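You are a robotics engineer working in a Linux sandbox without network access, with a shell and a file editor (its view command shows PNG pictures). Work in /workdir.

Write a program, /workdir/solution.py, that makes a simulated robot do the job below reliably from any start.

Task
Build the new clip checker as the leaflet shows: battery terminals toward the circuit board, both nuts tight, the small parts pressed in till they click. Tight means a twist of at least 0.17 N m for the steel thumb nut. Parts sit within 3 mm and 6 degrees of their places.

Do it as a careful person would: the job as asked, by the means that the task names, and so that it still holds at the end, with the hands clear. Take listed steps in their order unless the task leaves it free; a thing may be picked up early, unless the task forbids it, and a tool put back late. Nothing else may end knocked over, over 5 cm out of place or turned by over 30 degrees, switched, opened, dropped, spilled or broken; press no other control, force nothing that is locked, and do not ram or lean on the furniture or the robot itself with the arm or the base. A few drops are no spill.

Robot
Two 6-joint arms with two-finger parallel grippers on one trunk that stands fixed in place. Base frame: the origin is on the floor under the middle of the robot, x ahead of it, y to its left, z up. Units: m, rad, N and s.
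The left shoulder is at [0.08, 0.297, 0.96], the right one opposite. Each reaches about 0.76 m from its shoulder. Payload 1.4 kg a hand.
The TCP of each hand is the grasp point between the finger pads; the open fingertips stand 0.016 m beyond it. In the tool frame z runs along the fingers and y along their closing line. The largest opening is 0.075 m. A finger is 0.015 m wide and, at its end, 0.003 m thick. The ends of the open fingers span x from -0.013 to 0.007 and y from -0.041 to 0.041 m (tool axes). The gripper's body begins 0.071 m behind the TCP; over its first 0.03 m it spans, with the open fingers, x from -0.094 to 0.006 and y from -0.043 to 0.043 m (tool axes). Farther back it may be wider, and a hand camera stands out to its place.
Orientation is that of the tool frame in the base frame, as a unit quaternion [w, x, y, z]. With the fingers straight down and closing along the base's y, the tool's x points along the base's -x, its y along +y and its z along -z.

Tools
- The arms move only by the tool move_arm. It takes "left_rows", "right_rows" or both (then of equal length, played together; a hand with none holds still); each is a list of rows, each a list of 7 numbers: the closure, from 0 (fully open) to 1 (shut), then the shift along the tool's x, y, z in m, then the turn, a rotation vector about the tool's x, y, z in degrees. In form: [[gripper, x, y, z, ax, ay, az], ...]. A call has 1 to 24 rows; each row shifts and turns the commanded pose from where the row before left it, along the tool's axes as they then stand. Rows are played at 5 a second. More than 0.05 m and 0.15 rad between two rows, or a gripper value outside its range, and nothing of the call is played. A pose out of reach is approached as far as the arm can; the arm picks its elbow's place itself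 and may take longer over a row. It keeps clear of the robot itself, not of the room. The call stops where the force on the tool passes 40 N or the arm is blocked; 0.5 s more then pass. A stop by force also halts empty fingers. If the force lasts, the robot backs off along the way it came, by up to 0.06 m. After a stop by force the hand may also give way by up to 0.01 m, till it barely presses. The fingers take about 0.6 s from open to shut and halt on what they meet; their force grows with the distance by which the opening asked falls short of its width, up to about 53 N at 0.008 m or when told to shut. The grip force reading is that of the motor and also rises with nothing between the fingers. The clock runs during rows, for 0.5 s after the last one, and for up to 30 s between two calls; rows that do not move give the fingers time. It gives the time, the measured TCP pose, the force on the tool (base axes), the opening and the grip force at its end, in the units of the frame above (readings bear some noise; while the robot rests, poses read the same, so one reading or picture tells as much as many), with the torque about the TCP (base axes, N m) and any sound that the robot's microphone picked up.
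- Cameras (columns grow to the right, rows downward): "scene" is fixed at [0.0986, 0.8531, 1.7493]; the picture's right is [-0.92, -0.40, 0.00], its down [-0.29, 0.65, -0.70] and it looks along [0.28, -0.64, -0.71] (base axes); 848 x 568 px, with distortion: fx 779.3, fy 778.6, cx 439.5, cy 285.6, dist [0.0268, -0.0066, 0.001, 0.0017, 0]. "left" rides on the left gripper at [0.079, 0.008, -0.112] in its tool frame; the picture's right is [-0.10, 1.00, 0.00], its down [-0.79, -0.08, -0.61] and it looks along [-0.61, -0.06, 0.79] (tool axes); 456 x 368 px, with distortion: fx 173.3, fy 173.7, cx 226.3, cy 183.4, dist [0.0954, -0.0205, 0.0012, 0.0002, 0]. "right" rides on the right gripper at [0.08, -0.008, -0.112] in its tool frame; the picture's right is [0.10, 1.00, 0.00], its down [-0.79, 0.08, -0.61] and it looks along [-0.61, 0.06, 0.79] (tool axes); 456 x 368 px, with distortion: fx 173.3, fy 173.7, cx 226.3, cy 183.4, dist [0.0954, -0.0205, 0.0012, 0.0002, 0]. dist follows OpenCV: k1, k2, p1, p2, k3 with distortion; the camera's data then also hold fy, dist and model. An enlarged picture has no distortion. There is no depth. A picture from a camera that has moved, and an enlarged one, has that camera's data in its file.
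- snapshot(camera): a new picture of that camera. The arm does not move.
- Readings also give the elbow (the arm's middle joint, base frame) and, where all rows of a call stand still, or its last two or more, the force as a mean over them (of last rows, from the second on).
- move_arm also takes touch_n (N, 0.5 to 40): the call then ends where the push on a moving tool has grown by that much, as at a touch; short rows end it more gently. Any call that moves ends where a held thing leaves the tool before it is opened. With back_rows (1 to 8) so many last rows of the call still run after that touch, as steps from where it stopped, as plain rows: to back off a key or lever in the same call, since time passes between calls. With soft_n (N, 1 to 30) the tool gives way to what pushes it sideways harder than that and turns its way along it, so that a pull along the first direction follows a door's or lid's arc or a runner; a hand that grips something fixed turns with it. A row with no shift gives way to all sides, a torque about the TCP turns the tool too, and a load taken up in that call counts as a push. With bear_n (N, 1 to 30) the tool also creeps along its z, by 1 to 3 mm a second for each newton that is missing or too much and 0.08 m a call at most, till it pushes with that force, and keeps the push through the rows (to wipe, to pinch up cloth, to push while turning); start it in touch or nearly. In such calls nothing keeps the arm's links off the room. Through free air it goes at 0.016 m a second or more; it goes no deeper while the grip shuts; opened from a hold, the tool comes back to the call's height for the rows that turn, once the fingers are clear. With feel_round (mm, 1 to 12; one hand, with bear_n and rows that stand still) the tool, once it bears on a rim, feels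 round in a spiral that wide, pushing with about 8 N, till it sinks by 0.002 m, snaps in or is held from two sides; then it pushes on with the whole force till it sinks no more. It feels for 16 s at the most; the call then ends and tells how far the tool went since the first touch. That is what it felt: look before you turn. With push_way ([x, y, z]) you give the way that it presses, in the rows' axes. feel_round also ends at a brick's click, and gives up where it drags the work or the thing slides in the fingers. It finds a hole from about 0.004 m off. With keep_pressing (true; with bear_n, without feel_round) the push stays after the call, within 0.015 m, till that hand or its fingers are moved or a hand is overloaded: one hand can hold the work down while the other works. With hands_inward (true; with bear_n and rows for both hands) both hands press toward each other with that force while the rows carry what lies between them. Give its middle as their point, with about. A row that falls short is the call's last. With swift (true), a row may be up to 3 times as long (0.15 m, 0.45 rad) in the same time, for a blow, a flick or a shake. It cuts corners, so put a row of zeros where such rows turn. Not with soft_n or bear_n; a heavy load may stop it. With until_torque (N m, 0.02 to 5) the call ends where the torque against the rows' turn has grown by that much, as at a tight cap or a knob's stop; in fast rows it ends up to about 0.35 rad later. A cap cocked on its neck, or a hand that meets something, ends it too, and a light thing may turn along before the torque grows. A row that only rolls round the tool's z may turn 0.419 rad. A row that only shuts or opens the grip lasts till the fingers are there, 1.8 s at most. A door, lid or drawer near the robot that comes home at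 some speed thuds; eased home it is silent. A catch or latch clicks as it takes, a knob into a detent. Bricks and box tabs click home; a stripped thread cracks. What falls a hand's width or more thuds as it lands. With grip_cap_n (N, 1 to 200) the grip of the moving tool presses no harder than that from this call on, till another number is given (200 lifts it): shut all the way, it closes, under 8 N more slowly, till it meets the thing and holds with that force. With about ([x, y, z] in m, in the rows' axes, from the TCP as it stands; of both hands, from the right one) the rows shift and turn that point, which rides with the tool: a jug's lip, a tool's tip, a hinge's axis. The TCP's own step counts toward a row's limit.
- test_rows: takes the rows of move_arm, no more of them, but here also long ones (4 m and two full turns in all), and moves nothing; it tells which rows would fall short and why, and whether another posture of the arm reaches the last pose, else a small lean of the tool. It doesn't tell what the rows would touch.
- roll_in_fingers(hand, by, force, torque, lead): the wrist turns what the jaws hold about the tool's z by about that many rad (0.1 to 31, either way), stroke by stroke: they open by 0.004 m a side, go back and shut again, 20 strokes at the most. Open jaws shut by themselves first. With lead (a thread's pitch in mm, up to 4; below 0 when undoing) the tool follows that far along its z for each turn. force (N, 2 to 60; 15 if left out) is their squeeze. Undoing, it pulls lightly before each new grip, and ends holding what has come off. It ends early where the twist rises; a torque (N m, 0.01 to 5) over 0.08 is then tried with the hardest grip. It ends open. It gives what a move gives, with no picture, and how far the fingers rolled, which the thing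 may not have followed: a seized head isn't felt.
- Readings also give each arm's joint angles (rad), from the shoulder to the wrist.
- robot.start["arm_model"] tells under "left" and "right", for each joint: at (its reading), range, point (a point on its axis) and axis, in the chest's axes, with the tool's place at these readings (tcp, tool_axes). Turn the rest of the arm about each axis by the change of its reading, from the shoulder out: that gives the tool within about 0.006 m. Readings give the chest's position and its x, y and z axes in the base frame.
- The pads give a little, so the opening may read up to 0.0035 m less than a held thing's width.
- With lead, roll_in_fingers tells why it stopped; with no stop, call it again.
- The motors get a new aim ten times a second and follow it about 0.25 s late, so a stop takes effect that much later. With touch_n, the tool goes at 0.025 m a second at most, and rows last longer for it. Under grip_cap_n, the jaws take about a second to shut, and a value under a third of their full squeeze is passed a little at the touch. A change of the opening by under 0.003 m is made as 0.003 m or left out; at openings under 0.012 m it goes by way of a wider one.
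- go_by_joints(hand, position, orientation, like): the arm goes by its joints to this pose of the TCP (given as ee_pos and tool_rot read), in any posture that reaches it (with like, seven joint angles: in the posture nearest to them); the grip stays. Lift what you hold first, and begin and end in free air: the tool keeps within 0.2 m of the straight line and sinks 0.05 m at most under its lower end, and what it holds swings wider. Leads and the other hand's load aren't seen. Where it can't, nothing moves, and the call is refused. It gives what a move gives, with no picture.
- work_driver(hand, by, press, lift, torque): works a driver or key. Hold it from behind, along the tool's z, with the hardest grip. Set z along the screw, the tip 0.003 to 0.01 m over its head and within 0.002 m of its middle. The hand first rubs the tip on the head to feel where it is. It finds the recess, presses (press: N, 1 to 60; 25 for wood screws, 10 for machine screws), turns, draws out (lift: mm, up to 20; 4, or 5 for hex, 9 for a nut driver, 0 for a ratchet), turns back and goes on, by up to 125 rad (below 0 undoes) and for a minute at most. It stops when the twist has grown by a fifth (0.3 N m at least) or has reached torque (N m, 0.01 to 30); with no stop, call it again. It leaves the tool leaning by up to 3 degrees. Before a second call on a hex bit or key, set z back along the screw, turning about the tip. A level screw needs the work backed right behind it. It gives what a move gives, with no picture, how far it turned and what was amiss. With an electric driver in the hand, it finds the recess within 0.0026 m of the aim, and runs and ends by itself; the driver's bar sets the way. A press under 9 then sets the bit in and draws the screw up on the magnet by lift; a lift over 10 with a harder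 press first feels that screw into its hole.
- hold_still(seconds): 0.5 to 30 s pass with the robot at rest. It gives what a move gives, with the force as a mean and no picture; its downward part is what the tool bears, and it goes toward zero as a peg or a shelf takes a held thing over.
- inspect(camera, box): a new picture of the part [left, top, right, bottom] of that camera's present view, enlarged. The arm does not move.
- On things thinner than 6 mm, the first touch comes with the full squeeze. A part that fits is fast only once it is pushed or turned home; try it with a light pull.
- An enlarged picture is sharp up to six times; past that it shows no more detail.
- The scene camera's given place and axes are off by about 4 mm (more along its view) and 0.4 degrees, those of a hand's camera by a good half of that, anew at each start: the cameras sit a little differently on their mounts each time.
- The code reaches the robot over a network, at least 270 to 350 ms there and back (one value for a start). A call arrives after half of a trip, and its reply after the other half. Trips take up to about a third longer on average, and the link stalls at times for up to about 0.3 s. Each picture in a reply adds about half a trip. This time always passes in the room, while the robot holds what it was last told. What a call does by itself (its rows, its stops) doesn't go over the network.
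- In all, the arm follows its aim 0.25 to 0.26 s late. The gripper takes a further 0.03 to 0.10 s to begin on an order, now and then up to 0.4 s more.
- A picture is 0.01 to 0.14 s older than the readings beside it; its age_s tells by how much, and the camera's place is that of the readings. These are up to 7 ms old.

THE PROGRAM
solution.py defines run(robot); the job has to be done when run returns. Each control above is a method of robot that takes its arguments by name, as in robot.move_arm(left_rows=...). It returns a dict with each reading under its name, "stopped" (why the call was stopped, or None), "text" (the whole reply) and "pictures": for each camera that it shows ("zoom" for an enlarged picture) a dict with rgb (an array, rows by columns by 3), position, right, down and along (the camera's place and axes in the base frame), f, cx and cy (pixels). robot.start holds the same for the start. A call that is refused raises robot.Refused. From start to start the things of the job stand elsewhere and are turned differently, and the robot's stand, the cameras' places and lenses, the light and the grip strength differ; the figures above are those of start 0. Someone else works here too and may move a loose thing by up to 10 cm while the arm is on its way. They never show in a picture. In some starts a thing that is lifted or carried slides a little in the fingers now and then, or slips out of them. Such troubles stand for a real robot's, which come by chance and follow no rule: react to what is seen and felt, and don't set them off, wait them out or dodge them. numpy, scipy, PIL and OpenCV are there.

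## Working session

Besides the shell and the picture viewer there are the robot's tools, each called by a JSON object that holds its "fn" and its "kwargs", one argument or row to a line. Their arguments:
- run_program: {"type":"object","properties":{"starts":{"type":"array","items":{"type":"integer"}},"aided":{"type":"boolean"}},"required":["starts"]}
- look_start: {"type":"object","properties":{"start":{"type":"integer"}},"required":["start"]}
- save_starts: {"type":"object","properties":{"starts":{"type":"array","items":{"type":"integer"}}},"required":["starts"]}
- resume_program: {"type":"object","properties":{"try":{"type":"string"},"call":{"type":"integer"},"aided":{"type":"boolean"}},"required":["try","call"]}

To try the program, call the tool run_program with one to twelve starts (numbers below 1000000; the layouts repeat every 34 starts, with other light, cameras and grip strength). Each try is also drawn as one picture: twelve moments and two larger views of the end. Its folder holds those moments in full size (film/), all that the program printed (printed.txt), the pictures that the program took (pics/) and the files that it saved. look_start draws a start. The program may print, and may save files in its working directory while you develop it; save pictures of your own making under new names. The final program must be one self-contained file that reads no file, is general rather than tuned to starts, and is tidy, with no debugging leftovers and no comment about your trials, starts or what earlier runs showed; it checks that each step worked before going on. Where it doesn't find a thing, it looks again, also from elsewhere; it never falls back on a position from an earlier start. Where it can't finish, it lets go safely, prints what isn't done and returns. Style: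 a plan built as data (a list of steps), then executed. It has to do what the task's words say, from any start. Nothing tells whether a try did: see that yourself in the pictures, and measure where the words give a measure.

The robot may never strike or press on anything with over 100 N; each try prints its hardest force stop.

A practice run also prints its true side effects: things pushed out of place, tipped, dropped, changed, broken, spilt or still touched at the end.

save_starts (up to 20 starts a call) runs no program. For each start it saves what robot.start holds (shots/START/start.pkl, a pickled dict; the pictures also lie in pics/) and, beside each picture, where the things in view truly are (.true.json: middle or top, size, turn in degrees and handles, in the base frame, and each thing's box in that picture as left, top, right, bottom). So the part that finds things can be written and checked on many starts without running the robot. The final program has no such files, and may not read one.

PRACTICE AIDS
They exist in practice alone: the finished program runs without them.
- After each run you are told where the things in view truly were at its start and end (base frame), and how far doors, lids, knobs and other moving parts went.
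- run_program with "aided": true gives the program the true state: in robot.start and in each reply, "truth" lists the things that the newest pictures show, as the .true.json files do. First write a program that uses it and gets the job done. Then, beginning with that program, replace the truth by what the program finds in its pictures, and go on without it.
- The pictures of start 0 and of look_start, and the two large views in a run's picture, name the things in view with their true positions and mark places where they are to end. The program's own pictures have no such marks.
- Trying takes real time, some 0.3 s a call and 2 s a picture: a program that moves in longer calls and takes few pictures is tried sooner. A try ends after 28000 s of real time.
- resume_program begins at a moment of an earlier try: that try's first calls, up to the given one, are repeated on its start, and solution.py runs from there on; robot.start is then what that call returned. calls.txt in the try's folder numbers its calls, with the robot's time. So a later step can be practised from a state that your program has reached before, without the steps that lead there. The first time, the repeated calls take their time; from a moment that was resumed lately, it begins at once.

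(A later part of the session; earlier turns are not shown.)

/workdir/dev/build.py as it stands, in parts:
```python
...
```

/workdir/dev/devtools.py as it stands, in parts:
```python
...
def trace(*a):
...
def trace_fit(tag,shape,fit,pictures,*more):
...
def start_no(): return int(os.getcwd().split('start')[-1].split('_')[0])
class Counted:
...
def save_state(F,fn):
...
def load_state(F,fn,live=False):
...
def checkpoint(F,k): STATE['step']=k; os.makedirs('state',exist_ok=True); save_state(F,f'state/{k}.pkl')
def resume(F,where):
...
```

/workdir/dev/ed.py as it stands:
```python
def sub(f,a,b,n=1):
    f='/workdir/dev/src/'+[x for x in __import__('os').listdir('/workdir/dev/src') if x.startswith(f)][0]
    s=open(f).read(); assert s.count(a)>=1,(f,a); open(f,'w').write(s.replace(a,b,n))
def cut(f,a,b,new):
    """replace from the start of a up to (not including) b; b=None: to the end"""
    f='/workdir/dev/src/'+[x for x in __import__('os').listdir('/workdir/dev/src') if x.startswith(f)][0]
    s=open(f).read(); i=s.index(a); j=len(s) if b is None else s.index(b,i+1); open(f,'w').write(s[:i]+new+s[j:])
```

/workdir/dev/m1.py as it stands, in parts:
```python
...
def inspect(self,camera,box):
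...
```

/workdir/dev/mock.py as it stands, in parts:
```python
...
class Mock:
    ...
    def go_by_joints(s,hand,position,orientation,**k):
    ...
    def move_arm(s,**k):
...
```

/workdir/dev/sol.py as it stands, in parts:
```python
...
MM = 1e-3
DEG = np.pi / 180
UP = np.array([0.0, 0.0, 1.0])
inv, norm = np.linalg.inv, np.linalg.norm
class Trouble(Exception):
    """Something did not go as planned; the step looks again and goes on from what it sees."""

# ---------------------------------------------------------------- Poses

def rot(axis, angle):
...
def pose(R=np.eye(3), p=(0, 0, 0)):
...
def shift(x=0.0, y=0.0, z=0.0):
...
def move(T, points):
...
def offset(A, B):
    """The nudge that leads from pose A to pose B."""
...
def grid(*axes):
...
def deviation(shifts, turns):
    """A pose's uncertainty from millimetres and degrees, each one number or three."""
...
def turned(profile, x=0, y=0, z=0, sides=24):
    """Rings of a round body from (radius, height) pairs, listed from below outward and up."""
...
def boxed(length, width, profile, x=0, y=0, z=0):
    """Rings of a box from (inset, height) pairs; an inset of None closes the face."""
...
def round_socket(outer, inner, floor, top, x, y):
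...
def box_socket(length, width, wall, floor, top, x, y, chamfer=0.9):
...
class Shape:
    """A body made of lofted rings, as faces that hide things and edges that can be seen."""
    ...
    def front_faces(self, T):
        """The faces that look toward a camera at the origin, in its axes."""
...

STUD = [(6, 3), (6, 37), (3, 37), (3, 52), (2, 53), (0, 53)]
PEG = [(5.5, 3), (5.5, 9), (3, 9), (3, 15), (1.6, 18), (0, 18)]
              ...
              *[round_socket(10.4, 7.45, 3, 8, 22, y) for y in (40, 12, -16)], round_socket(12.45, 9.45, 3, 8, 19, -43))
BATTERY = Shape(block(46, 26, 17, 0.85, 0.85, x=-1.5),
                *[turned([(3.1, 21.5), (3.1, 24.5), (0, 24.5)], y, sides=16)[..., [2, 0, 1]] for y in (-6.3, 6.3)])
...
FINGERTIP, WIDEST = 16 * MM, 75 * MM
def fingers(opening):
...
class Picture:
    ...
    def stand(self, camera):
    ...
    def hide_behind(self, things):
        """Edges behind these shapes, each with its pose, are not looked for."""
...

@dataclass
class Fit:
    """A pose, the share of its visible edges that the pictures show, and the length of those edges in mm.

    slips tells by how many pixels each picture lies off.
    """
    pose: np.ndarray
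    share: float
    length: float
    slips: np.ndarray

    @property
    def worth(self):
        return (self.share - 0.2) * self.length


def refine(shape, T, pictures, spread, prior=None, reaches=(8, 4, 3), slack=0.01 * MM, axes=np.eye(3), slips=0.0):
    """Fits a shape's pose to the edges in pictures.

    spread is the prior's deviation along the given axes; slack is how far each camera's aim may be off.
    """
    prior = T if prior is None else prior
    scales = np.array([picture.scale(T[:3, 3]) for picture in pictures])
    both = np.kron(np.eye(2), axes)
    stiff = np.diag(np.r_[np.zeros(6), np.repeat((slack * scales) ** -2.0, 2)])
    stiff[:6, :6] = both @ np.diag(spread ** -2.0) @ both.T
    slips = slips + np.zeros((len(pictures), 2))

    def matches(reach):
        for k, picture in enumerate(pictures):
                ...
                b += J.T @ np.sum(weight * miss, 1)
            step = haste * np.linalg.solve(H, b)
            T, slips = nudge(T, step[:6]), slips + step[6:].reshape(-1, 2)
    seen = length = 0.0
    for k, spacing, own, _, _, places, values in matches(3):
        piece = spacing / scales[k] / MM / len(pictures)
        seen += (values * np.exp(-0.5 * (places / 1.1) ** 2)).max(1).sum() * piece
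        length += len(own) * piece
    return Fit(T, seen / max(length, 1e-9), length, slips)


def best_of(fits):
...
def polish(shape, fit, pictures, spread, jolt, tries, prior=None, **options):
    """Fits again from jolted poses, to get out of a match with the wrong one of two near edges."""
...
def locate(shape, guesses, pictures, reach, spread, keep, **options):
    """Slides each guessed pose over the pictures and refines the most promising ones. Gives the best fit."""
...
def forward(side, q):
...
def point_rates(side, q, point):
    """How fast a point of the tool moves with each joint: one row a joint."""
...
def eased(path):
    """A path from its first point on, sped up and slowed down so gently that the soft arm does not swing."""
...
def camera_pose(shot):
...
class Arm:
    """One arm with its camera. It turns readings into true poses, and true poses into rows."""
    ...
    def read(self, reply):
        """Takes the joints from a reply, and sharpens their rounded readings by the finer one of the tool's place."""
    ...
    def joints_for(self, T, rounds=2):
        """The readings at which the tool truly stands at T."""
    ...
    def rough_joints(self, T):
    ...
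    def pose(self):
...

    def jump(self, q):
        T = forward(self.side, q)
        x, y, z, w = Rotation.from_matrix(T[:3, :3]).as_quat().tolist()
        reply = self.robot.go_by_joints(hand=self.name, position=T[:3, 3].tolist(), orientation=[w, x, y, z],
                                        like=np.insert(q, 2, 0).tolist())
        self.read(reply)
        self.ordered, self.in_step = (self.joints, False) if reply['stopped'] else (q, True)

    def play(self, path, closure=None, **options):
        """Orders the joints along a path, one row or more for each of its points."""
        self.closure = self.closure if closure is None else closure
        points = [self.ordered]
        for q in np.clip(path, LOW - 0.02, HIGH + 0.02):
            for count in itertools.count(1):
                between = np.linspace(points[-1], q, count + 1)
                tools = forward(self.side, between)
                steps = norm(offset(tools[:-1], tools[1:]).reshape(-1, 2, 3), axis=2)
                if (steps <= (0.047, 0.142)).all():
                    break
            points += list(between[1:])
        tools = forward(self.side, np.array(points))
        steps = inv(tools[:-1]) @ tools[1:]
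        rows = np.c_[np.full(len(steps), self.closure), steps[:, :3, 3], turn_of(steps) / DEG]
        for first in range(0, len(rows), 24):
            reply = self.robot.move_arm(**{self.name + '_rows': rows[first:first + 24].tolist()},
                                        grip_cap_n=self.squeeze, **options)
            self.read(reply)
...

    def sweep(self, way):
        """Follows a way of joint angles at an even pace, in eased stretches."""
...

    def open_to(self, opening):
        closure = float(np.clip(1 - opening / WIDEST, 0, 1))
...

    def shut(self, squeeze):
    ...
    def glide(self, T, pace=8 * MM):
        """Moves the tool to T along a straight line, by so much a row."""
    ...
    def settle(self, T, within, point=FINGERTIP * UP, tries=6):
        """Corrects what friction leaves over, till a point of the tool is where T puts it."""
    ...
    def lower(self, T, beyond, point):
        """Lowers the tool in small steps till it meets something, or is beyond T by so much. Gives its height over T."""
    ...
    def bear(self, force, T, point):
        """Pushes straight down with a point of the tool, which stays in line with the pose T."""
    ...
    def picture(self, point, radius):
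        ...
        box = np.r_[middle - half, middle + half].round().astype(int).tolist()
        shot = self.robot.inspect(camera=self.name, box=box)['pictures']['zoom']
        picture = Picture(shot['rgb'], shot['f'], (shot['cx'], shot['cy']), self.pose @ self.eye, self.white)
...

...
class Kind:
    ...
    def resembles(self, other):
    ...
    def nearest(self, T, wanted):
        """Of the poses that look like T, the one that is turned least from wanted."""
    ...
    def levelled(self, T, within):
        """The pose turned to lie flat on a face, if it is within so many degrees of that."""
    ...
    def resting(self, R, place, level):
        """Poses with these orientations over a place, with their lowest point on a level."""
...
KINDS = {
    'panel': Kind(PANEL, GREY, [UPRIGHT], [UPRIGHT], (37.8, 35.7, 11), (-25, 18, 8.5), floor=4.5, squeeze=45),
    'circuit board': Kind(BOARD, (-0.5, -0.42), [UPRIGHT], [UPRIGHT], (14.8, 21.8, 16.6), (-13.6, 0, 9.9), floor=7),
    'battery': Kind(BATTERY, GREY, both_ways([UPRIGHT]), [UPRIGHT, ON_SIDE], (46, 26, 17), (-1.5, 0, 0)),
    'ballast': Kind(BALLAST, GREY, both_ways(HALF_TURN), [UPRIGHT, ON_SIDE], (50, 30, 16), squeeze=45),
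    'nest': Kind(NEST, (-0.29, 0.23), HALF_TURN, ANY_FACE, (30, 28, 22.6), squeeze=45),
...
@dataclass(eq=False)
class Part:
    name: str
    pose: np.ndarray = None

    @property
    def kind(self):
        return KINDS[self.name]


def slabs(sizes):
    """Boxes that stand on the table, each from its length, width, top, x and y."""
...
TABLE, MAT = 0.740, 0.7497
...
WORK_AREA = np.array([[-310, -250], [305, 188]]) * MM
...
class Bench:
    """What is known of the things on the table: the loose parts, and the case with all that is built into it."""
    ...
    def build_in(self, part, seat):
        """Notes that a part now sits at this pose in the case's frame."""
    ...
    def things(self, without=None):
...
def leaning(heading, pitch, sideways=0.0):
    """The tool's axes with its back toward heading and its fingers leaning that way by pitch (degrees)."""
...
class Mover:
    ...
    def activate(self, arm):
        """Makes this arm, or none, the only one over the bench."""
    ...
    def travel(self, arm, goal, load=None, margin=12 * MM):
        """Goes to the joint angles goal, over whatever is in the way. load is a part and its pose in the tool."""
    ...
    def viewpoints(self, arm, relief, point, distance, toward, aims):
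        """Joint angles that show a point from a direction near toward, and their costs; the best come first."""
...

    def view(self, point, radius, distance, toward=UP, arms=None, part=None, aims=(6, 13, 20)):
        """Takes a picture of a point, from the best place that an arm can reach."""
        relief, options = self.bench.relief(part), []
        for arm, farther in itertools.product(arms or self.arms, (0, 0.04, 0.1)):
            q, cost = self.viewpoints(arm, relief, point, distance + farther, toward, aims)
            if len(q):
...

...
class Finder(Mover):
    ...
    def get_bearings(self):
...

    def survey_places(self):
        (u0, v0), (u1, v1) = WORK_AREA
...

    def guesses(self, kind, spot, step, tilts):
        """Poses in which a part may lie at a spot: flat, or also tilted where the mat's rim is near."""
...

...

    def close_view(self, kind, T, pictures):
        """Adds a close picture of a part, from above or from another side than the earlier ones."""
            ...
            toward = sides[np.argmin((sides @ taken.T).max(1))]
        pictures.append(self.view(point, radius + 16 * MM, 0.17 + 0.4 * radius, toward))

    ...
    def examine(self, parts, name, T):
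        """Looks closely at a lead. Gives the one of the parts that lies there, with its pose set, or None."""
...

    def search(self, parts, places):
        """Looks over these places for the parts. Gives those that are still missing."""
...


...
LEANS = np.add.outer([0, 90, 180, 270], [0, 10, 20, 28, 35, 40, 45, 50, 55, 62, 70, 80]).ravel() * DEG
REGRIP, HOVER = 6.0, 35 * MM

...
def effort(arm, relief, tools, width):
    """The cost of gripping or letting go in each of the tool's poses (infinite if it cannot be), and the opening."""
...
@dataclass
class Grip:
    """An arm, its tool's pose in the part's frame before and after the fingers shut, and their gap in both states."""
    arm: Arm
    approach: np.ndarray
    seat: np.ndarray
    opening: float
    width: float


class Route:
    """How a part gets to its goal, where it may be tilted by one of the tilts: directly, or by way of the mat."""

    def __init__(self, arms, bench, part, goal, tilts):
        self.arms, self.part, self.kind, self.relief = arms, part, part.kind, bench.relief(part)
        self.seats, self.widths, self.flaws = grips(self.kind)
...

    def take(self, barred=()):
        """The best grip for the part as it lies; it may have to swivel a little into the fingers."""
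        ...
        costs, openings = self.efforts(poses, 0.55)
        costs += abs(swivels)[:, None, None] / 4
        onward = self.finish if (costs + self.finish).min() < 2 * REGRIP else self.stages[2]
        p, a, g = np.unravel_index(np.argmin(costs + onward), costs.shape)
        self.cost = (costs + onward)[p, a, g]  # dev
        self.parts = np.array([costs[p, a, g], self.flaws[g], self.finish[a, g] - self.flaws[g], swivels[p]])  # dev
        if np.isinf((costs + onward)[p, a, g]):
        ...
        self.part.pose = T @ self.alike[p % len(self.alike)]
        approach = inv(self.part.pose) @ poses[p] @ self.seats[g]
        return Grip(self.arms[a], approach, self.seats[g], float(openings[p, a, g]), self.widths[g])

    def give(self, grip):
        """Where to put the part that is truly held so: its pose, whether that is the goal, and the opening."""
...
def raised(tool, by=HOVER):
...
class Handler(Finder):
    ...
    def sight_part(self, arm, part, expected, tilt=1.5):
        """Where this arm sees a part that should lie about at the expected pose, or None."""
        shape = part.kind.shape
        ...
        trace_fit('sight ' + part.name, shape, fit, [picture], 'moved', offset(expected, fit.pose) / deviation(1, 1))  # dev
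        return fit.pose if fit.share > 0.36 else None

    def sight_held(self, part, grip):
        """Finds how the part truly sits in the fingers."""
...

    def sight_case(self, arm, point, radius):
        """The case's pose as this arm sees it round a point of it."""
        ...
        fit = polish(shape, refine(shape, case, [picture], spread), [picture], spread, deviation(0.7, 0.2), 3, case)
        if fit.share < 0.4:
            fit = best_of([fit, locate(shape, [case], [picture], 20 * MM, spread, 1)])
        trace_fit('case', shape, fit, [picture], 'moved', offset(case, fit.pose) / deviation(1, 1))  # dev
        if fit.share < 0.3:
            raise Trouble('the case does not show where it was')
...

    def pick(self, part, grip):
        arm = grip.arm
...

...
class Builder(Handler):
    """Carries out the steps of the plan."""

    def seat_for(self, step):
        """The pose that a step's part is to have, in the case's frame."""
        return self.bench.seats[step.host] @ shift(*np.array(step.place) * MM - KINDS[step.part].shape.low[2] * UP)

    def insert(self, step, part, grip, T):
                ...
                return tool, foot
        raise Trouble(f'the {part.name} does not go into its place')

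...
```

```bash
cd /workdir/dev; cp -r src /tmp/src_before_flow; python3 - <<'E'
from ed import *
# shapes: true heights
cut('b_','STUD = [','BATTERY = Shape','''STUD = [(6, 4), (6, 38), (3, 38), (3, 53), (2, 54), (0, 54)]
PEG = [(5.5, 4), (5.5, 10), (3, 10), (3, 16), (1.6, 19), (0, 19)]
STANDOFF = [(5.5, 4), (5.5, 10), (0, 10)]
CASE = Shape(boxed(160, 120, [(0, 0), (0, 38), (3, 38), (3, 4), (None, 4)]),
             box_socket(55.5, 35.8, 2.05, 4, 7, -35, 26, 1.35), box_socket(54, 31.7, 2.05, 4, 7, -35, -26, 1.35),
             turned(PEG, 15, 36), turned(PEG, 43, -36), turned(STANDOFF, 51, 36), turned(STANDOFF, 11, -36),
             turned(STUD, -70, 12), turned(STUD, 70, 12))
BOARD = Shape(boxed(56, 88, [(None, 0), (0, 0), (0, 2), (None, 2)]),
              turned([(3.4, 2), (3.4, 0)], -16, 36), turned([(3.4, 2), (3.4, 0)], 12, -36),
              boxed(14.8, 21.8, [(0, 2), (0, 18.6), (None, 18.6)], -13.6, 0),
              box_socket(19.8, 23.8, 1.95, 2, 7, 14, 21), round_socket(11.5, 8.45, 2, 7, 14, -14.1))
PANEL = Shape(boxed(160, 120, [(None, 0), (0, 0), (0, 3.5), (None, 3.5)]),
              *[turned([(3.55, 3.5), (3.55, 0)], x, 12) for x in (-70, 70)],
              box_socket(37.8, 35.7, 3.45, 3.5, 14.6, -25, 18), box_socket(28.75, 21.65, 2.9, 3.5, 8.6, -35, -37),
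              *[round_socket(10.4, 7.45, 3.5, 8.6, 22, y) for y in (40, 12, -16)],
              round_socket(12.45, 9.45, 3.5, 8.6, 19, -43))
''')
sub('e_','(-25, 18, 8.5), floor=4.5','(-25, 18, 9), floor=5')
sub('e_','(-13.6, 0, 9.9), floor=7','(-13.6, 0, 10.3), floor=7.4')
sub('e_','''class Part:
    name: str
    pose: np.ndarray = None
''','''class Part:
    """A loose part: its pose if that is known, where it was last seen, and the grips that failed on it."""
    name: str
    pose: np.ndarray = None
    last: np.ndarray = None
    failed: list = field(default_factory=list)

    def lose(self):
        self.pose, self.last = None, self.last if self.pose is None else self.pose[:3, 3]
''')
# fits know how far they strain their prior
sub('c_','''    slips tells by how many pixels each picture lies off.
    """
    pose: np.ndarray
    share: float
    length: float
    slips: np.ndarray

    @property
    def worth(self):
        return (self.share - 0.2) * self.length
''','''    slips tells by how many pixels each picture lies off, and strain how far the pose is from the expected one.
    """
    pose: np.ndarray
    share: float
    length: float
    slips: np.ndarray
    strain: float

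    @property
    def worth(self):
        return (self.share - 0.2 - 0.006 * min(self.strain, 10)) * self.length
''')
sub('c_','''    return Fit(T, seen / max(length, 1e-9), length, slips)''','''    return Fit(T, seen / max(length, 1e-9), length, slips, offset(T, prior) @ stiff[:6, :6] @ offset(T, prior))''')
# arm
sub('d_','''    def jump(self, q):
        T = forward(self.side, q)
        x, y, z, w = Rotation.from_matrix(T[:3, :3]).as_quat().tolist()
        reply = self.robot.go_by_joints(hand=self.name, position=T[:3, 3].tolist(), orientation=[w, x, y, z],
                                        like=np.insert(q, 2, 0).tolist())
        self.read(reply)
''','''    @property
    def holding(self):
        return self.closure == 1 and self.opening > 5 * MM

    def call(self, control, **arguments):
        try:
            return getattr(self.robot, control)(**arguments)
        except self.robot.Refused as refusal:
            raise Trouble(f'{control} was refused: {refusal}') from refusal

    def jump(self, q):
        """Goes to joint angles through free air, which also tells for sure what the arm was last ordered."""
        T = forward(self.side, q)
        x, y, z, w = Rotation.from_matrix(T[:3, :3]).as_quat().tolist()
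        reply = self.call('go_by_joints', hand=self.name, position=T[:3, 3].tolist(), orientation=[w, x, y, z],
                          like=np.insert(q, 2, 0).tolist())
        self.read(reply)
''')
sub('d_','''            reply = self.robot.move_arm(**{self.name + '_rows': rows[first:first + 24].tolist()},
                                        grip_cap_n=self.squeeze, **options)''','''            reply = self.call('move_arm', **{self.name + '_rows': rows[first:first + 24].tolist()},
                              grip_cap_n=self.squeeze, **options)''')
sub('d_','''    def open_to(self, opening):''','''    def twist(self, path, torque):
        """Follows a path of joint angles till the torque against it has grown by so much. Tells whether it has."""
        try:
            self.play(eased(np.r_[[self.ordered], path]), until_torque=torque)
        except Trouble as stop:
            if 'torque grew' not in str(stop):
                raise
            return True
        return False

    def open_to(self, opening):''')
sub('d_',"shot = self.robot.inspect(camera=self.name, box=box)","shot = self.call('inspect', camera=self.name, box=box)")
# finding
cut('g_','    def survey_places(self):','    def guesses(','''    def survey_places(self, between=False):
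        """Places whose pictures cover the work area, in the order of a tour; or places between those."""
        (u0, v0), (u1, v1) = 0.9 * WORK_AREA if between else WORK_AREA
        us, vs = np.linspace(u0, u1, 11)[1 - between::2], np.linspace(v0, v1, 9)[1 - between::2]
        places = [(u, v, 0.005) for k, u in enumerate(us) for v in vs[::(-1) ** k]]
        return move(self.bench.case, np.array(places[::-1]))

''')
sub('g_','''    def close_view(self, kind, T, pictures):''','''    def close_view(self, kind, T, pictures, border=16 * MM, part=None):''')
sub('g_','''self.view(point, radius + 16 * MM, 0.17 + 0.4 * radius, toward))''','''self.view(point, radius + border, 0.17 + 0.4 * radius, toward, part))''')
cut('g_','    def search(self, parts, places):',None,'''    def search(self, parts, tours):
        """Looks over the places of one tour after the other, till all of these parts are found."""
        missing, duds, tiles = list(parts), [], []
        for part in parts:
            part.lose()
        for places in tours:
            for place in places if missing else ():
                with suppress(Trouble):
                    tiles.append(self.view(place, 0.083, 0.26))
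            for _ in range(3):
                leads = self.leads(missing, tiles, duds) if missing else []
                for name, T in sorted(leads, key=lambda lead: -lead[1][1, 3] * self.active.side):
                    duds.append((KINDS[name].shape, T))
                    if any(part.kind.resembles(KINDS[name]) for part in missing):
                        with suppress(Trouble):
                            found = self.examine(missing, name, T)
                            missing = [part for part in missing if part is not found]
        trace('missing', [part.name for part in missing])  # dev

    def survey(self):
        self.search(self.bench.parts, [self.survey_places(), self.survey_places(between=True)])

    def find_again(self, part):
        """Looks for a part where it was last seen, round there, and at last for all parts everywhere."""
        if part.last is not None:
            places = self.survey_places()
            near = norm((places - part.last)[:, :2], axis=1) < 0.16
            self.search([part], [[part.last], places[near], places[~near]])
        if part.pose is None:
            self.survey()
        if part.pose is None:
            raise Hopeless(f'the {part.name} is nowhere to be seen')
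''')
sub('a_','''# ---------------------------------------------------------------- Poses''','''class Hopeless(Exception):
    """A step cannot be done."""


# ---------------------------------------------------------------- Poses''')
sub('f_','''    def view(self, point, radius, distance, toward=UP, arms=None, part=None, aims=(6, 13, 20)):
        """Takes a picture of a point, from the best place that an arm can reach."""
        relief, options = self.bench.relief(part), []
        for arm, farther in itertools.product(arms or self.arms, (0, 0.04, 0.1)):
            q, cost = self.viewpoints(arm, relief, point, distance + farther, toward, aims)''','''    def view(self, point, radius, distance, toward=UP, part=None):
        """Takes a picture of a point, or of the part there, from the best place that an arm can reach."""
        relief, options = self.bench.relief(part), []
        for arm, farther in itertools.product(self.arms, (0, 0.04, 0.1)):
            q, cost = self.viewpoints(arm, relief, point, distance + farther, toward, (6, 13, 20))''')
# grips
sub('h_','''    def take(self, barred=()):''','''    def take(self):''')
sub('h_','''        costs += abs(swivels)[:, None, None] / 4
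''','''        costs += abs(swivels)[:, None, None] / 4
        for arm, tool in self.part.failed:
            likeness = np.einsum('pij,gjk,ik->pg', poses[:, :3, :3], self.seats[:, :3, :3], tool[:3, :3], optimize=True)
            costs[:, self.arms.index(arm)] += 3 * np.exp(6 * (likeness - 3))
''')
cut('h_','class Grip:','class Route:','''class Grip:
    """An arm, its tool's pose in the part's frame before and after the fingers shut, and their gap in both states.

    origin is the tool's pose where it takes the part.
    """
    arm: Arm
    approach: np.ndarray
    seat: np.ndarray
    opening: float
    width: float
    origin: np.ndarray


''')
sub('h_','''        approach = inv(self.part.pose) @ poses[p] @ self.seats[g]
        return Grip(self.arms[a], approach, self.seats[g], float(openings[p, a, g]), self.widths[g])''','''        tool = poses[p] @ self.seats[g]
        return Grip(self.arms[a], inv(self.part.pose) @ tool, self.seats[g], float(openings[p, a, g]), self.widths[g], tool)''')
sub('h_','''@dataclass
class Grip:''','''def longest_stroke(arms, relief, T):
    """The arm, and its tool's poses in a nut's frame, that turn the nut at T furthest clockwise in one grip."""
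    turns, options = pose(rot(2, -np.arange(0, 360, STROKE_STEP) * DEG)), []
    for arm, lean in itertools.product(arms, range(-10, 56, 5)):
        R = leaning(0, lean)
        tip = np.array([0.145 * lean - 2.3, 0, 6 * abs(R[2, 0]) - 3]) * MM
        seats = turns @ pose(R, tip - R @ (0.5 * MM, 0, FINGERTIP))
        costs = effort(arm, relief, T @ seats, NUT_WIDTH + 4 * MM)[0]
        for first, count in itertools.product(range(len(turns)), range(4, 21)):
            stroke = np.arange(first, first + count) % len(turns)
            options.append(((count - 1) / (1 + 0.06 * costs[stroke].max()), arm, seats[stroke]))
    worth, arm, seats = max(options, key=lambda option: option[0])
    if worth == 0:
        raise Hopeless('no arm can turn the nut')
    return arm, seats


def pushing_pose(arms, relief, top, width, failed):
    """The arm, its tool's pose and the point of it that push best on a top, with the fingertips so far apart."""
    axes = leaning(*grid(np.arange(0, 360, 10), np.arange(-10, 51, 5)).T)
    points = np.c_[np.interp(axes[:, 2, 0], (-0.1, 0.1), (6.5, -5.5)), [(0, 16)] * len(axes)] * MM
    tools, costs = pose(axes, top - (axes @ points[..., None])[..., 0]), []
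    for arm in arms:
        levers = point_rates(arm.side, arm.rough_joints(tools), FINGERTIP * UP)[:, 3:, 2]
        cost = effort(arm, relief, tools, width)[0] + (norm(levers, axis=1) / 0.03) ** 2
        costs.append(cost + sum(3 * np.exp(6 * (np.sum(axes * T[:3, :3], (1, 2)) - 3)) for by, T in failed if by is arm))
    a, k = np.unravel_index(np.argmin(costs), np.shape(costs))
    if np.isinf(costs[a][k]):
        raise Hopeless('no arm can press there')
    return arms[a], tools[k], points[k]


@dataclass
class Grip:''')
sub('h_','REGRIP, HOVER = 6.0, 35 * MM','REGRIP, HOVER, STROKE_STEP, NUT_WIDTH = 6.0, 35 * MM, 8, 24.4 * MM')
# handling
sub('i_','return fit.pose if fit.share > 0.36 else None','''if fit.share < 0.4:
            part.lose()
            raise Trouble(f'the {part.name} is not where it was')
        return fit.pose''')
sub('i_','that should lie about at the expected pose, or None."""','that should lie about at the expected pose."""')
cut('i_','    def pick(self, part, grip):',None,'''    def measure(self, part, expected):
        """Finds a part that was put into the case, by pictures from two sides that are each aligned on the case."""
        bench, shape, arm = self.bench, part.kind.shape, self.active
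        part.pose, border = expected, 32 * MM
        pictures = [self.picture(arm, expected[:3, 3], shape.radius + border, bench.things(part))]
        for k in range(2):
            if k:
                self.close_view(part.kind, expected, pictures, border, part)
            picture, screens = pictures[k], pictures[k].screens
            picture.screens = screens[-1:] + [shape.front_faces(picture.view @ expected)]
            hand = inv(picture.camera) @ self.active.pose
            picture.stand(bench.case @ inv(self.fit_case(picture)) @ picture.camera)
            picture.hide_behind(bench.things(part) + [(fingers(self.active.opening), picture.camera @ hand)])
        options = dict(spread=deviation(2, 3), slack=0.2 * MM, prior=expected)
        fit = polish(shape, refine(shape, expected, pictures, **options), pictures, tries=8,
                     jolt=deviation(1, 0.04 / shape.radius), **options)
        trace_fit('measure ' + part.name, shape, fit, pictures, 'off', offset(inv(bench.case) @ expected, inv(bench.case) @ part.kind.nearest(fit.pose, expected)) / deviation(1, 1))  # dev
        part.pose = fit.pose
        if fit.share < 0.36:
            part.lose()
            raise Trouble(f'the {part.name} does not show where it was put')

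    def pick(self, part, grip):
        arm = grip.arm
        self.travel(arm, arm.joints_for(raised(grip.origin)))
        arm.open_to(grip.opening)
        tool = self.sight_part(arm, part, part.pose) @ grip.approach
        if norm(offset(grip.origin, tool)[:3]) > 9 * MM:
            part.lose()
            raise Trouble(f'the {part.name} has moved')
        grip.origin = tool
        arm.glide(raised(tool, 16 * MM))
        arm.settle(raised(tool, 16 * MM), 1.5 * MM)
        arm.glide(tool, 4 * MM)
        arm.settle(tool, 1.0 * MM, tries=4)
        trace('  at grip: miss', offset(tool, arm.pose) / deviation(1, 1), 'F', arm.force)  # dev
        if norm(arm.miss(tool, FINGERTIP * UP)) > 3.5 * MM:
            raise Trouble(f'the fingers do not get round the {part.name}')
        arm.shut(part.kind.squeeze)
        trace('  shut: opening', arm.opening * 1e3, 'of', grip.width * 1e3, 'moved', offset(tool, arm.pose) / deviation(1, 1), 'grip force', STATE['last'][arm.name + '_finger_force'])  # dev
        arm.glide(raised(arm.pose))
        self.sight_held(part, grip)

    def hover(self, part, grip, T):
        """Carries the part to above the pose T."""
        self.travel(grip.arm, grip.arm.joints_for(shift(z=HOVER) @ T @ grip.seat), (part, inv(grip.seat)))
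        self.sight_held(part, grip)

    def let_go(self, part, grip, opening):
        arm = grip.arm
        arm.bear(0, arm.pose, np.zeros(3))
        part.pose = arm.pose @ inv(grip.seat)
        arm.open_to(opening)
        arm.glide(raised(arm.pose))

    def put_aside(self, part, grip, T, opening):
        """Puts the held part down on the mat, to take it anew."""
        arm, kind = grip.arm, part.kind
        self.hover(part, grip, T)
        tool = T @ grip.seat
        arm.glide(shift(z=7 * MM) @ tool)
        arm.lower(tool, 8 * MM, inv(grip.seat)[:3, 3])
        self.let_go(part, grip, opening)
        flat = kind.levelled(part.pose, 60)
        part.pose = kind.resting(flat[:3, :3], flat[:3, 3], MAT)
        seen = self.sight_part(arm, part, part.pose)
        part.pose = kind.resting(kind.levelled(seen, 60)[:3, :3], seen[:3, 3], MAT)

    def give_up_grip(self, part, grip):
        """After trouble: brings back what the hand still holds, frees the hand, and forgets where the part is."""
        arm = grip.arm
        part.failed.append((arm, grip.origin))
        with suppress(Trouble):
            if arm.holding:
                self.travel(arm, arm.joints_for(shift(z=HOVER) @ grip.origin), (part, inv(grip.seat)))
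                arm.glide(shift(z=15 * MM) @ grip.origin)
                arm.lower(grip.origin, 2 * MM, FINGERTIP * UP)
                self.let_go(part, grip, max(grip.opening, arm.opening + 10 * MM))
        if arm.closure == 1:
            part.pose = arm.pose @ inv(grip.seat)
        part.lose()
        self.back_off(arm)

    def back_off(self, arm):
        """Lets go and lifts the hand clear."""
        with suppress(Trouble):
            if arm.holding:
                arm.open_to(arm.opening + 10 * MM)
            if arm.pose[2, 3] < MAT + 0.09:
                arm.glide(raised(arm.pose, 25 * MM))
            arm.open_to(max(arm.opening, 30 * MM))
''')
cut('i_','    def sight_case(self, arm, point, radius):','    def measure(','''    def fit_case(self, picture):
        """The case's pose as a picture shows it."""
        shape, case, spread = self.bench.assembly, self.bench.case, deviation(2, 0.4)
        fit = polish(shape, refine(shape, case, [picture], spread), [picture], spread, deviation(0.7, 0.2), 3, case)
        if fit.share < 0.4:
            fit = best_of([fit, locate(shape, [case], [picture], 20 * MM, spread, 1)])
        trace_fit('case', shape, fit, [picture], 'moved', offset(case, fit.pose) / deviation(1, 1))  # dev
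        if fit.share < 0.28:
            raise Trouble('the case does not show where it was')
        return fit.pose

    def sight_case(self, arm, point, radius):
        """The case's pose as this arm sees it round a point of it."""
        return self.fit_case(self.picture(arm, point, radius, self.bench.things()[1:]))

''')
E
cat > src/j_building.py <<'E'
# ---------------------------------------------------------------- Fitting the parts

# How far above its place a part rests before it is fixed in each way.
RISE = {'lay': 0.0, 'press': 1.5 * MM, 'screw': 6 * MM}
PECKS = np.array([(0, 0), (1, 0.3), (-0.7, 0.8), (-0.3, -1), (0.8, -0.9), (0, 0)]) * MM
NUT_TORQUE, PITCH = 0.24, 1 * MM


class Builder(Handler):
    """Carries out the steps of the plan."""

    def place_of(self, step):
        """The pose that a step's part is to have, in the case's frame."""
        return self.bench.seats[step.host] @ shift(*np.array(step.place) * MM - KINDS[step.part].shape.low[2] * UP)

    def sits(self, step, part, rise, slack=1.0):
        """Whether a part sits straight in its place, or above it by no more than rise."""
        goal = self.bench.case @ self.place_of(step)
        miss = offset(goal, part.kind.nearest(part.pose, goal))
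        tilt = slack * (2.5 if step.fixing == 'lay' else 7) * DEG
        return norm(miss[:2]) < 2.7 * MM and miss[2] < rise + slack * 1.4 * MM and norm(miss[3:]) < tilt

    def insert(self, step, part, grip, T):
        """Lowers the held part to the pose T, anew if it lands on a rim. Gives the tool's pose there."""
        arm, seat, reach = grip.arm, inv(self.bench.case) @ T, 0.04 + 0.7 * part.kind.shape.radius
        self.hover(part, grip, T)
        case, depth, highest = self.sight_case(arm, T[:3, 3], reach), step.depth * MM - RISE[step.fixing], 0
        for k, aside in enumerate(PECKS):
            arm.glide(shift(z=depth + 7 * MM) @ case @ seat @ grip.seat, 5 * MM)
            self.sight_held(part, grip)
            case = self.sight_case(arm, T[:3, 3], reach)
            tool, foot = case @ seat @ grip.seat, move(inv(grip.seat), part.kind.shape.low[2] * UP)
            arm.settle(shift(*aside, depth + 4.5 * MM) @ tool, 0.8 * MM, foot)
            height = arm.lower(shift(*aside) @ tool, 3 * MM, foot)
            trace('  lowered', height * 1e3, 'miss', arm.miss(tool, foot) * 1e3)  # dev
            if height < max((2.6 + 0.3 * k) * MM, highest - depth + 1 * MM):
                return tool
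            highest = max(highest, height)
        raise Trouble(f'the {part.name} does not go into its place')

    @staticmethod
    def press(arm, tool, point, most):
        """Pushes down harder and harder, till something snaps."""
        for force in range(8, most + 1, 4):
            if 'snap' not in arm.heard:
                arm.bear(force, tool, point)
                trace('    press', force, arm.miss(tool, point) * 1e3, offset(tool, arm.pose)[3:] / DEG, 'F', arm.force, 'lag', arm.ordered - arm.joints)  # dev

    def bring(self, step, part):
        """Takes a part to its place, or to where it can be gripped better. Tells whether it snapped in."""
        goal = shift(z=RISE[step.fixing]) @ self.bench.case @ self.place_of(step)
        route = Route(self.arms, self.bench, part, goal, (4, 8) if step.depth < 4 else (3,))
        grip = route.take()
        arm = grip.arm
        trace('ROUTE', part.name, arm.name, 'cost', route.cost, route.parts, 'direct', route.direct, 'lean', np.arccos(min(-grip.origin[2, 2], 1)) / DEG, 'opening', grip.opening, 'tip', move(grip.seat, FINGERTIP * UP) * 1e3)  # dev
        arm.heard = ''
        try:
            self.pick(part, grip)
            T, final, opening = route.give(grip)
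            trace('  give', final, T[:3, 3] * 1e3, 'tilt', np.arccos(min(abs(T[2, 2]), 1)) / DEG, 'lean', np.arccos(-(T @ grip.seat)[2, 2]) / DEG, 'opening', opening, 'q', arm.joints_for(T @ grip.seat))  # dev
            if not final:
                self.put_aside(part, grip, T, opening)
                return False
            tool = self.insert(step, part, grip, T)
            if step.fixing == 'press':
                arm.shut(200)
                with suppress(Trouble):
                    self.press(arm, tool, move(inv(grip.seat), part.kind.shape.low[2] * UP), 28)
            self.let_go(part, grip, opening)
        except Trouble:
            self.give_up_grip(part, grip)
            raise
        if step.fixing == 'press' and 'snap' in arm.heard:
            return True
        self.measure(part, part.kind.nearest(goal, goal))
        return False

    def push_home(self, step, part):
        """Presses a part that stands in its socket with the fingertips. Tells whether it snapped in."""
        shape = part.kind.shape
        top, opening = part.pose[:3, 3] + (shape.high[2] - 0.5 * MM) * UP, 0.45 * min(part.kind.grip[:2]) * MM
        arm, tool, point = pushing_pose(self.arms, self.bench.relief(part), top, opening, part.failed)
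        part.failed.append((arm, tool))
        self.travel(arm, arm.joints_for(raised(tool, 20 * MM)))
        arm.open_to(opening + 2 * MM)
        tool = self.sight_case(arm, top, 0.05) @ inv(self.bench.case) @ tool
        arm.heard = ''
        with suppress(Trouble):
            arm.glide(raised(tool, 6 * MM), 5 * MM)
            arm.settle(raised(tool, 6 * MM), 1 * MM, point)
            if arm.lower(tool, 5 * MM, point) > -5 * MM:
                self.press(arm, tool, point, 40)
            arm.bear(0, arm.pose, point)
        self.back_off(arm)
        if 'snap' not in arm.heard:
            self.measure(part, part.pose)
        return 'snap' in arm.heard

    def screw_down(self, step, part):
        """Turns a nut that sits on its stud, stroke by stroke. Tells whether it is down and tight."""
        goal = self.bench.case @ self.place_of(step)
        arm, seats = longest_stroke(self.arms, self.bench.relief(part), goal)
        turns, opening, stops = (len(seats) - 1) * STROKE_STEP / 360, NUT_WIDTH + 11 * MM, 0
        T = part.pose = shift(z=part.pose[2, 3] - goal[2, 3]) @ goal
        trace('STROKE', arm.name, turns * 360, 'lean', np.arccos(-seats[0][2, 2]) / DEG)  # dev
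        self.travel(arm, arm.joints_for(raised(T @ seats[0])))
        arm.open_to(opening)
        T = pose(goal[:3, :3], self.sight_part(arm, part, T)[:3, 3])
        arm.glide(raised(T @ seats[0], 16 * MM))
        arm.settle(raised(T @ seats[0], 16 * MM), 1.5 * MM)
        arm.glide(T @ seats[0], 4 * MM)
        for _ in range(int(7 / turns) + 4):
            arm.settle(T @ seats[0], 1.5 * MM, tries=3)
            arm.shut(200)
            if abs(arm.opening - NUT_WIDTH + 2 * MM) > 3 * MM:
                raise Trouble('the fingers miss the nut')
            path = arm.joints_for(shift(z=np.linspace(0, -turns * PITCH - 1 * MM, len(seats))) @ T @ seats)
            stops = stops + 1 if arm.twist(path[1:], NUT_TORQUE) else 0
            trace('  stroke', stops, 'miss', offset(T @ seats[-1], arm.pose) / deviation(1, 1), 'F', arm.force, 'M', arm.moment)  # dev
            arm.open_to(opening)
            if stops == 2:
                break
            arm.sweep(np.r_[[arm.ordered], path[np.argmin(norm(path - arm.joints, axis=1))::-1]])
            T = shift(z=-turns * PITCH * (not stops)) @ T
            T = shift(*(self.sight_part(arm, part, T) - T)[:3, 3] / 3) @ T
        arm.glide(raised(arm.pose))
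        self.measure(part, shift(z=min(T[2, 3] - goal[2, 3], RISE['screw']) * (stops < 2)) @ goal)
        return stops == 2 and self.sits(step, part, 1 * MM)

    def choose(self, step):
        """The loose part for a step: one that is known to lie near its place, if there is a choice."""
        goal = self.bench.case @ self.place_of(step)
        return min((part for part in self.bench.parts if part.name == step.part),
                   key=lambda part: np.inf if part.pose is None else norm((part.pose - goal)[:3, 3]))

    def carry_out(self, step):
        """Works on a step from whatever the cameras show, till its part is fixed in its place."""
        part, done = self.choose(step), False
        for attempt in range(14):
            try:
                if part.pose is None:
                    self.find_again(part)
                if not self.sits(step, part, RISE[step.fixing] * 1.3, 1 + attempt / 12):
                    done = self.bring(step, part)
                elif step.fixing == 'press':
                    done = self.push_home(step, part)
                else:
                    done = step.fixing == 'lay' or self.screw_down(step, part)
            except Trouble as trouble:
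                print(f'{step.part}: {trouble}')
                trace('TROUBLE', trouble)  # dev
                self.back_off(self.active)
            if done:
                self.bench.build_in(part, self.place_of(step))
                return
        raise Hopeless(f'the {step.part} does not get fixed in its place')

    def withdraw(self):
        """Takes the hands clear of the work."""
        if self.active is not None:
            self.back_off(self.active)
            with suppress(Trouble):
                self.activate(None)
E
cat > src/k_plan.py <<'E'
# ---------------------------------------------------------------- The plan

@dataclass(frozen=True)
class Step:
    """Brings a part to a place on its host (mm: x, y and the height of its foot) and fixes it there in some way.

    depth is how far the part goes down after its foot has reached the rim or the pegs that guide it.
    """
    part: str
    host: str
    place: tuple
    depth: float
    fixing: str


PLAN = [
    Step('battery', 'case', (-34, -26, 4), 3, 'lay'),
    Step('ballast', 'case', (-35, 26, 4), 3, 'lay'),
    Step('circuit board', 'case', (31, 0, 10), 9, 'lay'),
    Step('buzzer', 'circuit board', (14, -14.1, 2), 5, 'press'),
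    Step('relay', 'circuit board', (14, 21, 2), 5, 'press'),
    Step('panel', 'case', (0, 0, 38), 16, 'lay'),
    Step('nut', 'case', (-70, 12, 41.7), 12.3, 'screw'),
    Step('nut', 'case', (70, 12, 41.7), 12.3, 'screw'),
    Step('key top', 'panel', (19, -43, 3.5), 5, 'press'),
    Step('rocker', 'panel', (-35, -37, 3.5), 5, 'press'),
    Step('nest', 'panel', (-25, 18, 3.5), 11, 'press'),
    Step('red lens', 'panel', (22, -16, 3.5), 5, 'press'),
    Step('green lens', 'panel', (22, 12, 3.5), 5, 'press'),
    Step('orange lens', 'panel', (22, 40, 3.5), 5, 'press'),
]


def run(robot):
    builder, to_do = Builder(robot, Bench([Part(step.part) for step in PLAN])), list(PLAN)
    try:
        builder.get_bearings()
        builder.survey()
        while to_do:
            builder.carry_out(to_do[0])
            to_do.pop(0)
        print('The clip checker is built.')
    except (Trouble, Hopeless) as reason:
        print(f'Stopped, because {reason}. Not fitted: {", ".join(step.part for step in to_do)}.')
    finally:
        builder.withdraw()
E
cat > x_build.py <<'E'
def run(robot):
    import traceback
    robot=Counted(robot)
    F=Builder(robot,Bench([Part(s.part) for s in PLAN])); cache=f'/workdir/cache/{start_no()}.pkl'
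    try:
        first=0
        if RESUME: first=resume(F,RESUME)
        elif os.path.exists(cache) and CACHE: load_state(F,cache); F.active=F.arms[0]
        else:
            F.get_bearings(); F.survey(); save_state(F,cache)
        for k,step in enumerate(PLAN):
            if k<first or k not in STEPS: continue
            trace('STEP',k,step.part,'cpu',time.process_time(),'real',time.time()-STATE['t0']); checkpoint(F,k)
            F.carry_out(step); checkpoint(F,k+1)
        trace('DONE cpu',time.process_time(),'real',time.time()-STATE['t0'])
    except Exception: trace(traceback.format_exc()); print('failed')
    F.withdraw()
RESUME=None; STEPS=range(14); CACHE=True
E
python3 build.py x_build.py; cat mock.py | head -70; cat m1.py
```

```text
1865 lines
import sys,pickle,os,runpy; sys.path.insert(0,'/workdir/dev')
from kin import *
class Mock:
    class Refused(Exception): pass
    def __init__(s,i):
        s.start=pickle.load(open(f'/workdir/shots/{i}/start.pkl','rb')); s.T={h:read_pose(s.start,h) for h in SIDE}; s.n=0; s.rows=0; s.pics=0; s.g={h:0 for h in SIDE}
    def reply(s):
        s.n+=1; r=dict(s.start,pictures={})
        for h in SIDE:
            x,y,z,w=Rotation.from_matrix(s.T[h][:3,:3]).as_quat(); r[h+'_ee_pos']=list(s.T[h][:3,3]); r[h+'_tool_rot']=[w,x,y,z]
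            q,m=ik(h,s.T[h]); r[h+'_joint angles']=list(np.insert(q,2,0)); r[h+'_gripper_width']=0.075*(1-s.g[h])
        return r
    def go_by_joints(s,hand,position,orientation,**k):
        w,x,y,z=orientation; s.T[hand]=pose(Rotation.from_quat([x,y,z,w]).as_matrix(),position); assert ik(hand,s.T[hand])[1]>0; return s.reply()
    def move_arm(s,**k):
        for h in SIDE:
            rows=k.get(h+'_rows',[]); assert len(rows)<=24
            for r in rows:
                assert np.linalg.norm(r[1:4])<=0.05 and np.radians(np.linalg.norm(r[4:]))<=0.15,r
                s.T[h]=s.T[h]@pose(expm(np.radians(r[4:])),r[1:4]); s.rows+=1; s.g[h]=r[0]
                if ik(h,s.T[h])[1]<-0.02: print('unreachable',h,s.T[h][:3,3],ik(h,s.T[h])[0])
        return s.reply()
    def hold_still(s,seconds): return s.reply()
    def inspect(s,camera,box): s.pics+=1; return dict(pictures={'zoom':s.start['pictures'][camera]})
    def snapshot(s,camera): s.pics+=1; return dict(pictures={camera:s.start['pictures'][camera]})
if __name__=='__main__':
    for i in sys.argv[1:]:
        os.makedirs(f'/tmp/mock_start{i}',exist_ok=True); os.chdir(f'/tmp/mock_start{i}')
        m=Mock(int(i)); runpy.run_path('/workdir/solution.py')['run'](m); print(i,'calls',m.n,'rows',m.rows,'pics',m.pics)
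import os,sys,time; os.makedirs('/tmp/m',exist_ok=True); os.chdir('/tmp/m'); sys.path.insert(0,'/workdir/dev')
from mock import Mock; import tr
from sol import *
def inspect(self,camera,box):
    d=dict(self.start['pictures'][camera]); C=self.T[camera]@self.mounts[camera]; d.update(position=C[:3,3],right=C[:3,0],down=C[:3,1],along=C[:3,2]); return dict(pictures=dict(zoom=d))
Mock.inspect=inspect
def setup(st):
    m=Mock(st); m.mounts={h:inv(m.T[h])@camera_pose(m.start['pictures'][h]) for h in m.T}; b=Bench([]); b.case=pose(rot(2,-np.pi/2),[*tr.case_xy(tr.things(st)),MAT]); return m,b
if __name__=='__main__':
  for st in (6,16,12):
    m,b=setup(st); F=Finder(m,b); t=time.time()
    for a in F.arms: a.jump(F.waiting_joints(a))
    for a in F.arms:
        for q in F.calibration_postures(a,11): F.travel(a,q)
    print(st,'cal rows',m.rows,time.time()-t); out=[]
    for p in F.survey_places()[::-1]:
        pic=F.view(p,0.083,0.26); out.append(F.active.name[0]+str(round(np.degrees(np.arccos(unit(pic.camera[:3,3]-p)[2])))))
    print(' '.join(out),m.rows,time.time()-t)
```

```bash
cd /workdir/dev; python3 - <<'E'
from ed import *
sub('j_','self.measure(part, part.kind.nearest(goal, goal))','self.measure(part, goal)')
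E
python3 build.py x_build.py; cat t31.py; ls ../cache; cat > m2.py <<'E'
"""dry run of all steps with stubbed vision: m2.py START.."""
import os,sys,time; os.makedirs('/tmp/m',exist_ok=True); os.chdir('/tmp/m'); sys.path.insert(0,'/workdir/dev')
from m1 import *
import sol,pickle
class Dry(Builder):
    def sight_part(s,arm,part,expected,tilt=0): return expected
    def sight_held(s,part,grip): part.pose=grip.arm.pose@inv(grip.seat)
    def sight_case(s,*a): return s.bench.case
    def measure(s,part,expected): part.pose=expected
    def pick(s,part,grip): s.robot.width=grip.width-1.5e-3; super().pick(part,grip)
    def screw_down(s,step,part): s.robot.width=0.0225; s.robot.strokes=0; return super().screw_down(step,part)
    def insert(s,step,part,grip,T): s.robot.snap=step.part!='rocker'; r=super().insert(step,part,grip,T); return r
    def push_home(s,step,part): s.robot.snap=True; s.robot.width=0; return super().push_home(step,part)
    def find_again(s,part): raise Hopeless('lost '+part.name)
class M(Mock):
    width=0; snap=False; strokes=0
    def move_arm(s,**k):
        r=Mock.move_arm(s,**k); r['text']='heard: snap' if s.snap else ''; r['stopped']=None
        for h in ('left','right'): r[h+'_gripper_width']=max(r[h+'_gripper_width'],s.width)
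        if 'until_torque' in k:
            s.strokes+=1
            if s.strokes>3: r['stopped']='the torque grew'
        return r
low=Arm.lower
Arm.lower=lambda s,T,beyond,point: low(s,T,0.0005,point)
for st in map(int,sys.argv[1:]):
    open('log.txt','w'); m=M(st); m.mounts={h:inv(m.T[h])@camera_pose(m.start['pictures'][h]) for h in m.T}
    F=Dry(m,Bench([Part(s.part) for s in PLAN])); load_state(F,f'/workdir/cache/{st}.pkl'); F.active=F.arms[0]; out=[]
    for step in PLAN:
        t=time.time(); n=m.rows
        try: F.carry_out(step); out.append(f'{step.part[:6]} {m.rows-n}r {time.time()-t:.0f}s')
        except Hopeless as e:
            out.append(f'{step.part} FAIL {e}'); p=F.choose(step); F.bench.build_in(p,F.place_of(step))
    F.withdraw(); print(st,' | '.join(out),flush=True); os.rename('log.txt',f'log{st}.txt')
E
timeout 550 python3 m2.py 1 17 2>&1 | tail -20; grep -h 'ROUTE\|STROKE\|TROUBLE' /tmp/m/log17.txt | cut -c1-150
```

```text
1865 lines
# planner on saved surveys
from m1 import *
import pickle,glob
def play(st,bench,F,verbose=True):
    out=[]; t0=time.time(); hosts={'case':bench.case}; moves=0
    for step in PLAN:
        part=[p for p in bench.parts if p.name==step.part][0]; kind=part.kind
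        goal=hosts[step.host]@shift(*np.array(step.place)*MM)@shift(z=-kind.shape.low[2]); s=step.part[:3]
        if part.pose is not None:
          for k in range(5):
            try:
                r=Route(F.arms,bench,part,shift(z=0.012*(step.fixing=='screw'))@goal,(4,8) if step.fixing=='lay' and step.depth<4 else (3,)); g=r.take(); l0=np.degrees(np.arccos(-(part.pose@g.seat)[2,2]))
                T,final,o=r.give(g); moves+=1
            except Trouble as e: 
                s+=' FAIL '+str(e)[9:16]+f' fin {np.isfinite(r.finish).sum((1,))} now {np.isfinite(r.efforts(part.pose@r.alike,0.55)[0]).sum((0,2))} val {np.isfinite(r.stages[1]).sum()}/{len(r.stages[1])} at {(part.pose[:3,3]*1e3).round()} z {part.pose[:3,2].round(2)}'; break
            l1=np.degrees(np.arccos(-(T@g.seat)[2,2]))
            s+=f" {g.arm.name[0]}{r.cost:.0f}({l0:.0f}>{l1:.0f}{'s' if r.parts[3] else ''}{'t' if final and T[2,2]<0.9999 and T[2,2]>-0.9999 else ''})"; part.pose=T
            if final: break
        bench.build_in(part,inv(bench.case)@goal); hosts[part.name]=goal; out.append(s)
    print(st,f'{time.time()-t0:.0f}s {moves}',' | '.join(o for o in out if 'FAIL' in o or verbose),flush=True)
if __name__=='__main__':
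  for st in map(int,sys.argv[1:]):
    S=pickle.load(open(f'/workdir/runs/016_start{st}/survey.pkl','rb')); m,b=setup(st); b.case=S['case']; b.parts=[Part(n,T) for n,T in S['parts']]; F=Finder(m,b)
    for a in F.arms: a.faults,a.eye=S['arms'][a.name]
    play(st,b,F,True)
1.pkl
16.pkl
17.pkl
19.pkl
6.pkl
8.pkl
pics1.pkl
pics17.pkl
pics19.pkl
pics8.pkl
1 batter 136r 1s | ballas 167r 1s | circui 361r 3s | buzzer 118r 1s | relay 149r 0s | panel 160r 0s | nut 352r 2s | nut 404r 2s | key to 168r 1s | rocker 121r 0s | nest 143r 1s | red le 454r 11s | green  454r 11s | orange 382r 6s
17 batter 131r 1s | ballas 181r 1s | circui 161r 0s | buzzer 199r 1s | relay 293r 16s | panel 141r 0s | nut 372r 2s | nut 560r 2s | key to 325r 6s | rocker 173r 0s | nest 192r 0s | red le 346r 6s | green  336r 5s | orange 335r 5s
[0s c0] ROUTE battery right cost 3.0109 [0.59 1.04 1.39 0.  ] direct True lean 28.0004 opening 0.042 tip [-2.74  0.   -4.06]
[0s c0] ROUTE ballast left cost 11.5445 [ 8.77  0.44  2.34 15.  ] direct True lean 23.883 opening 0.046 tip [-2.78  0.   -1.51]
[0s c0] ROUTE circuit board right cost 1.3928 [0.3  0.57 0.53 0.  ] direct True lean 19.9991 opening 0.0308 tip [-13.6   -0.34  11.24]
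[0s c0] ROUTE buzzer left cost 1.6651 [0.08 1.35 0.24 0.  ] direct True lean 10.0 opening 0.032 tip [-3.62  0.    0.12]
[0s c0] ROUTE relay left cost 11.1586 [0.08 0.31  inf 0.  ] direct False lean 10.0007 opening 0.035 tip [-4.4   0.    3.82]
[0s c0] ROUTE relay left cost 4.6952 [1.17 0.76 2.76 0.  ] direct True lean 40.0 opening 0.035 tip [1.16 0.   2.94]
[0s c0] ROUTE panel left cost 2.102 [1.32 0.42 0.36 0.  ] direct True lean 0.7823 opening 0.0517 tip [-22.  18.   6.]
[0s c0] ROUTE nut left cost 1.1111 [0.   1.11 0.   0.  ] direct True lean 0.0017 opening 0.0404 tip [ 2.5  0.  -5. ]
[0s c0] STROKE left 152.0 lean 15.0
[0s c0] ROUTE nut right cost 1.263 [0.08 1.11 0.08 0.  ] direct True lean 10.0008 opening 0.0404 tip [ 1.25  0.   -5.33]
[0s c0] STROKE right 144.0 lean 30.0
[0s c0] ROUTE key top left cost 11.9837 [0.7  0.73  inf 0.  ] direct False lean 0.0005 opening 0.034 tip [ 7.   0.  -0.5]
[0s c0] ROUTE key top left cost 4.5558 [1.46 1.63 1.46 0.  ] direct True lean 45.0 opening 0.034 tip [ 2.12  0.   -0.71]
[0s c0] ROUTE rocker right cost 2.3296 [0.95 0.72 0.66 0.  ] direct True lean 28.5307 opening 0.031 tip [-0.47  0.   -0.62]
[0s c0] ROUTE nest left cost 2.0661 [1.15 0.62 0.3  0.  ] direct True lean 9.046 opening 0.044 tip [-1.79  0.    3.85]
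[0s c0] ROUTE red lens left cost 14.2434 [1.79 3.09  inf 0.  ] direct False lean 49.9992 opening 0.03 tip [ 0.12  0.   -3.01]
[0s c0] ROUTE red lens right cost 2.2003 [0.08 1.87 0.26 0.  ] direct True lean 10.0 opening 0.03 tip [-5.1   0.   -1.72]
[0s c0] ROUTE green lens left cost 17.6404 [0.59 3.11  inf 0.  ] direct False lean 27.9992 opening 0.03 tip [2.06 0.   0.14]
[0s c0] ROUTE green lens left cost 2.6898 [0.3  1.87 0.52 0.  ] direct True lean 20.0 opening 0.03 tip [ 4.1   0.   -1.17]
[0s c0] ROUTE orange lens right cost 17.9875 [0.59 3.11  inf 0.  ] direct False lean 27.9995 opening 0.03 tip [2.76 0.   1.46]
[0s c0] ROUTE orange lens left cost 3.0369 [0.59 1.87 0.59 0.  ] direct True lean 28.0 opening 0.03 tip [ 4.    0.   -0.61]
```

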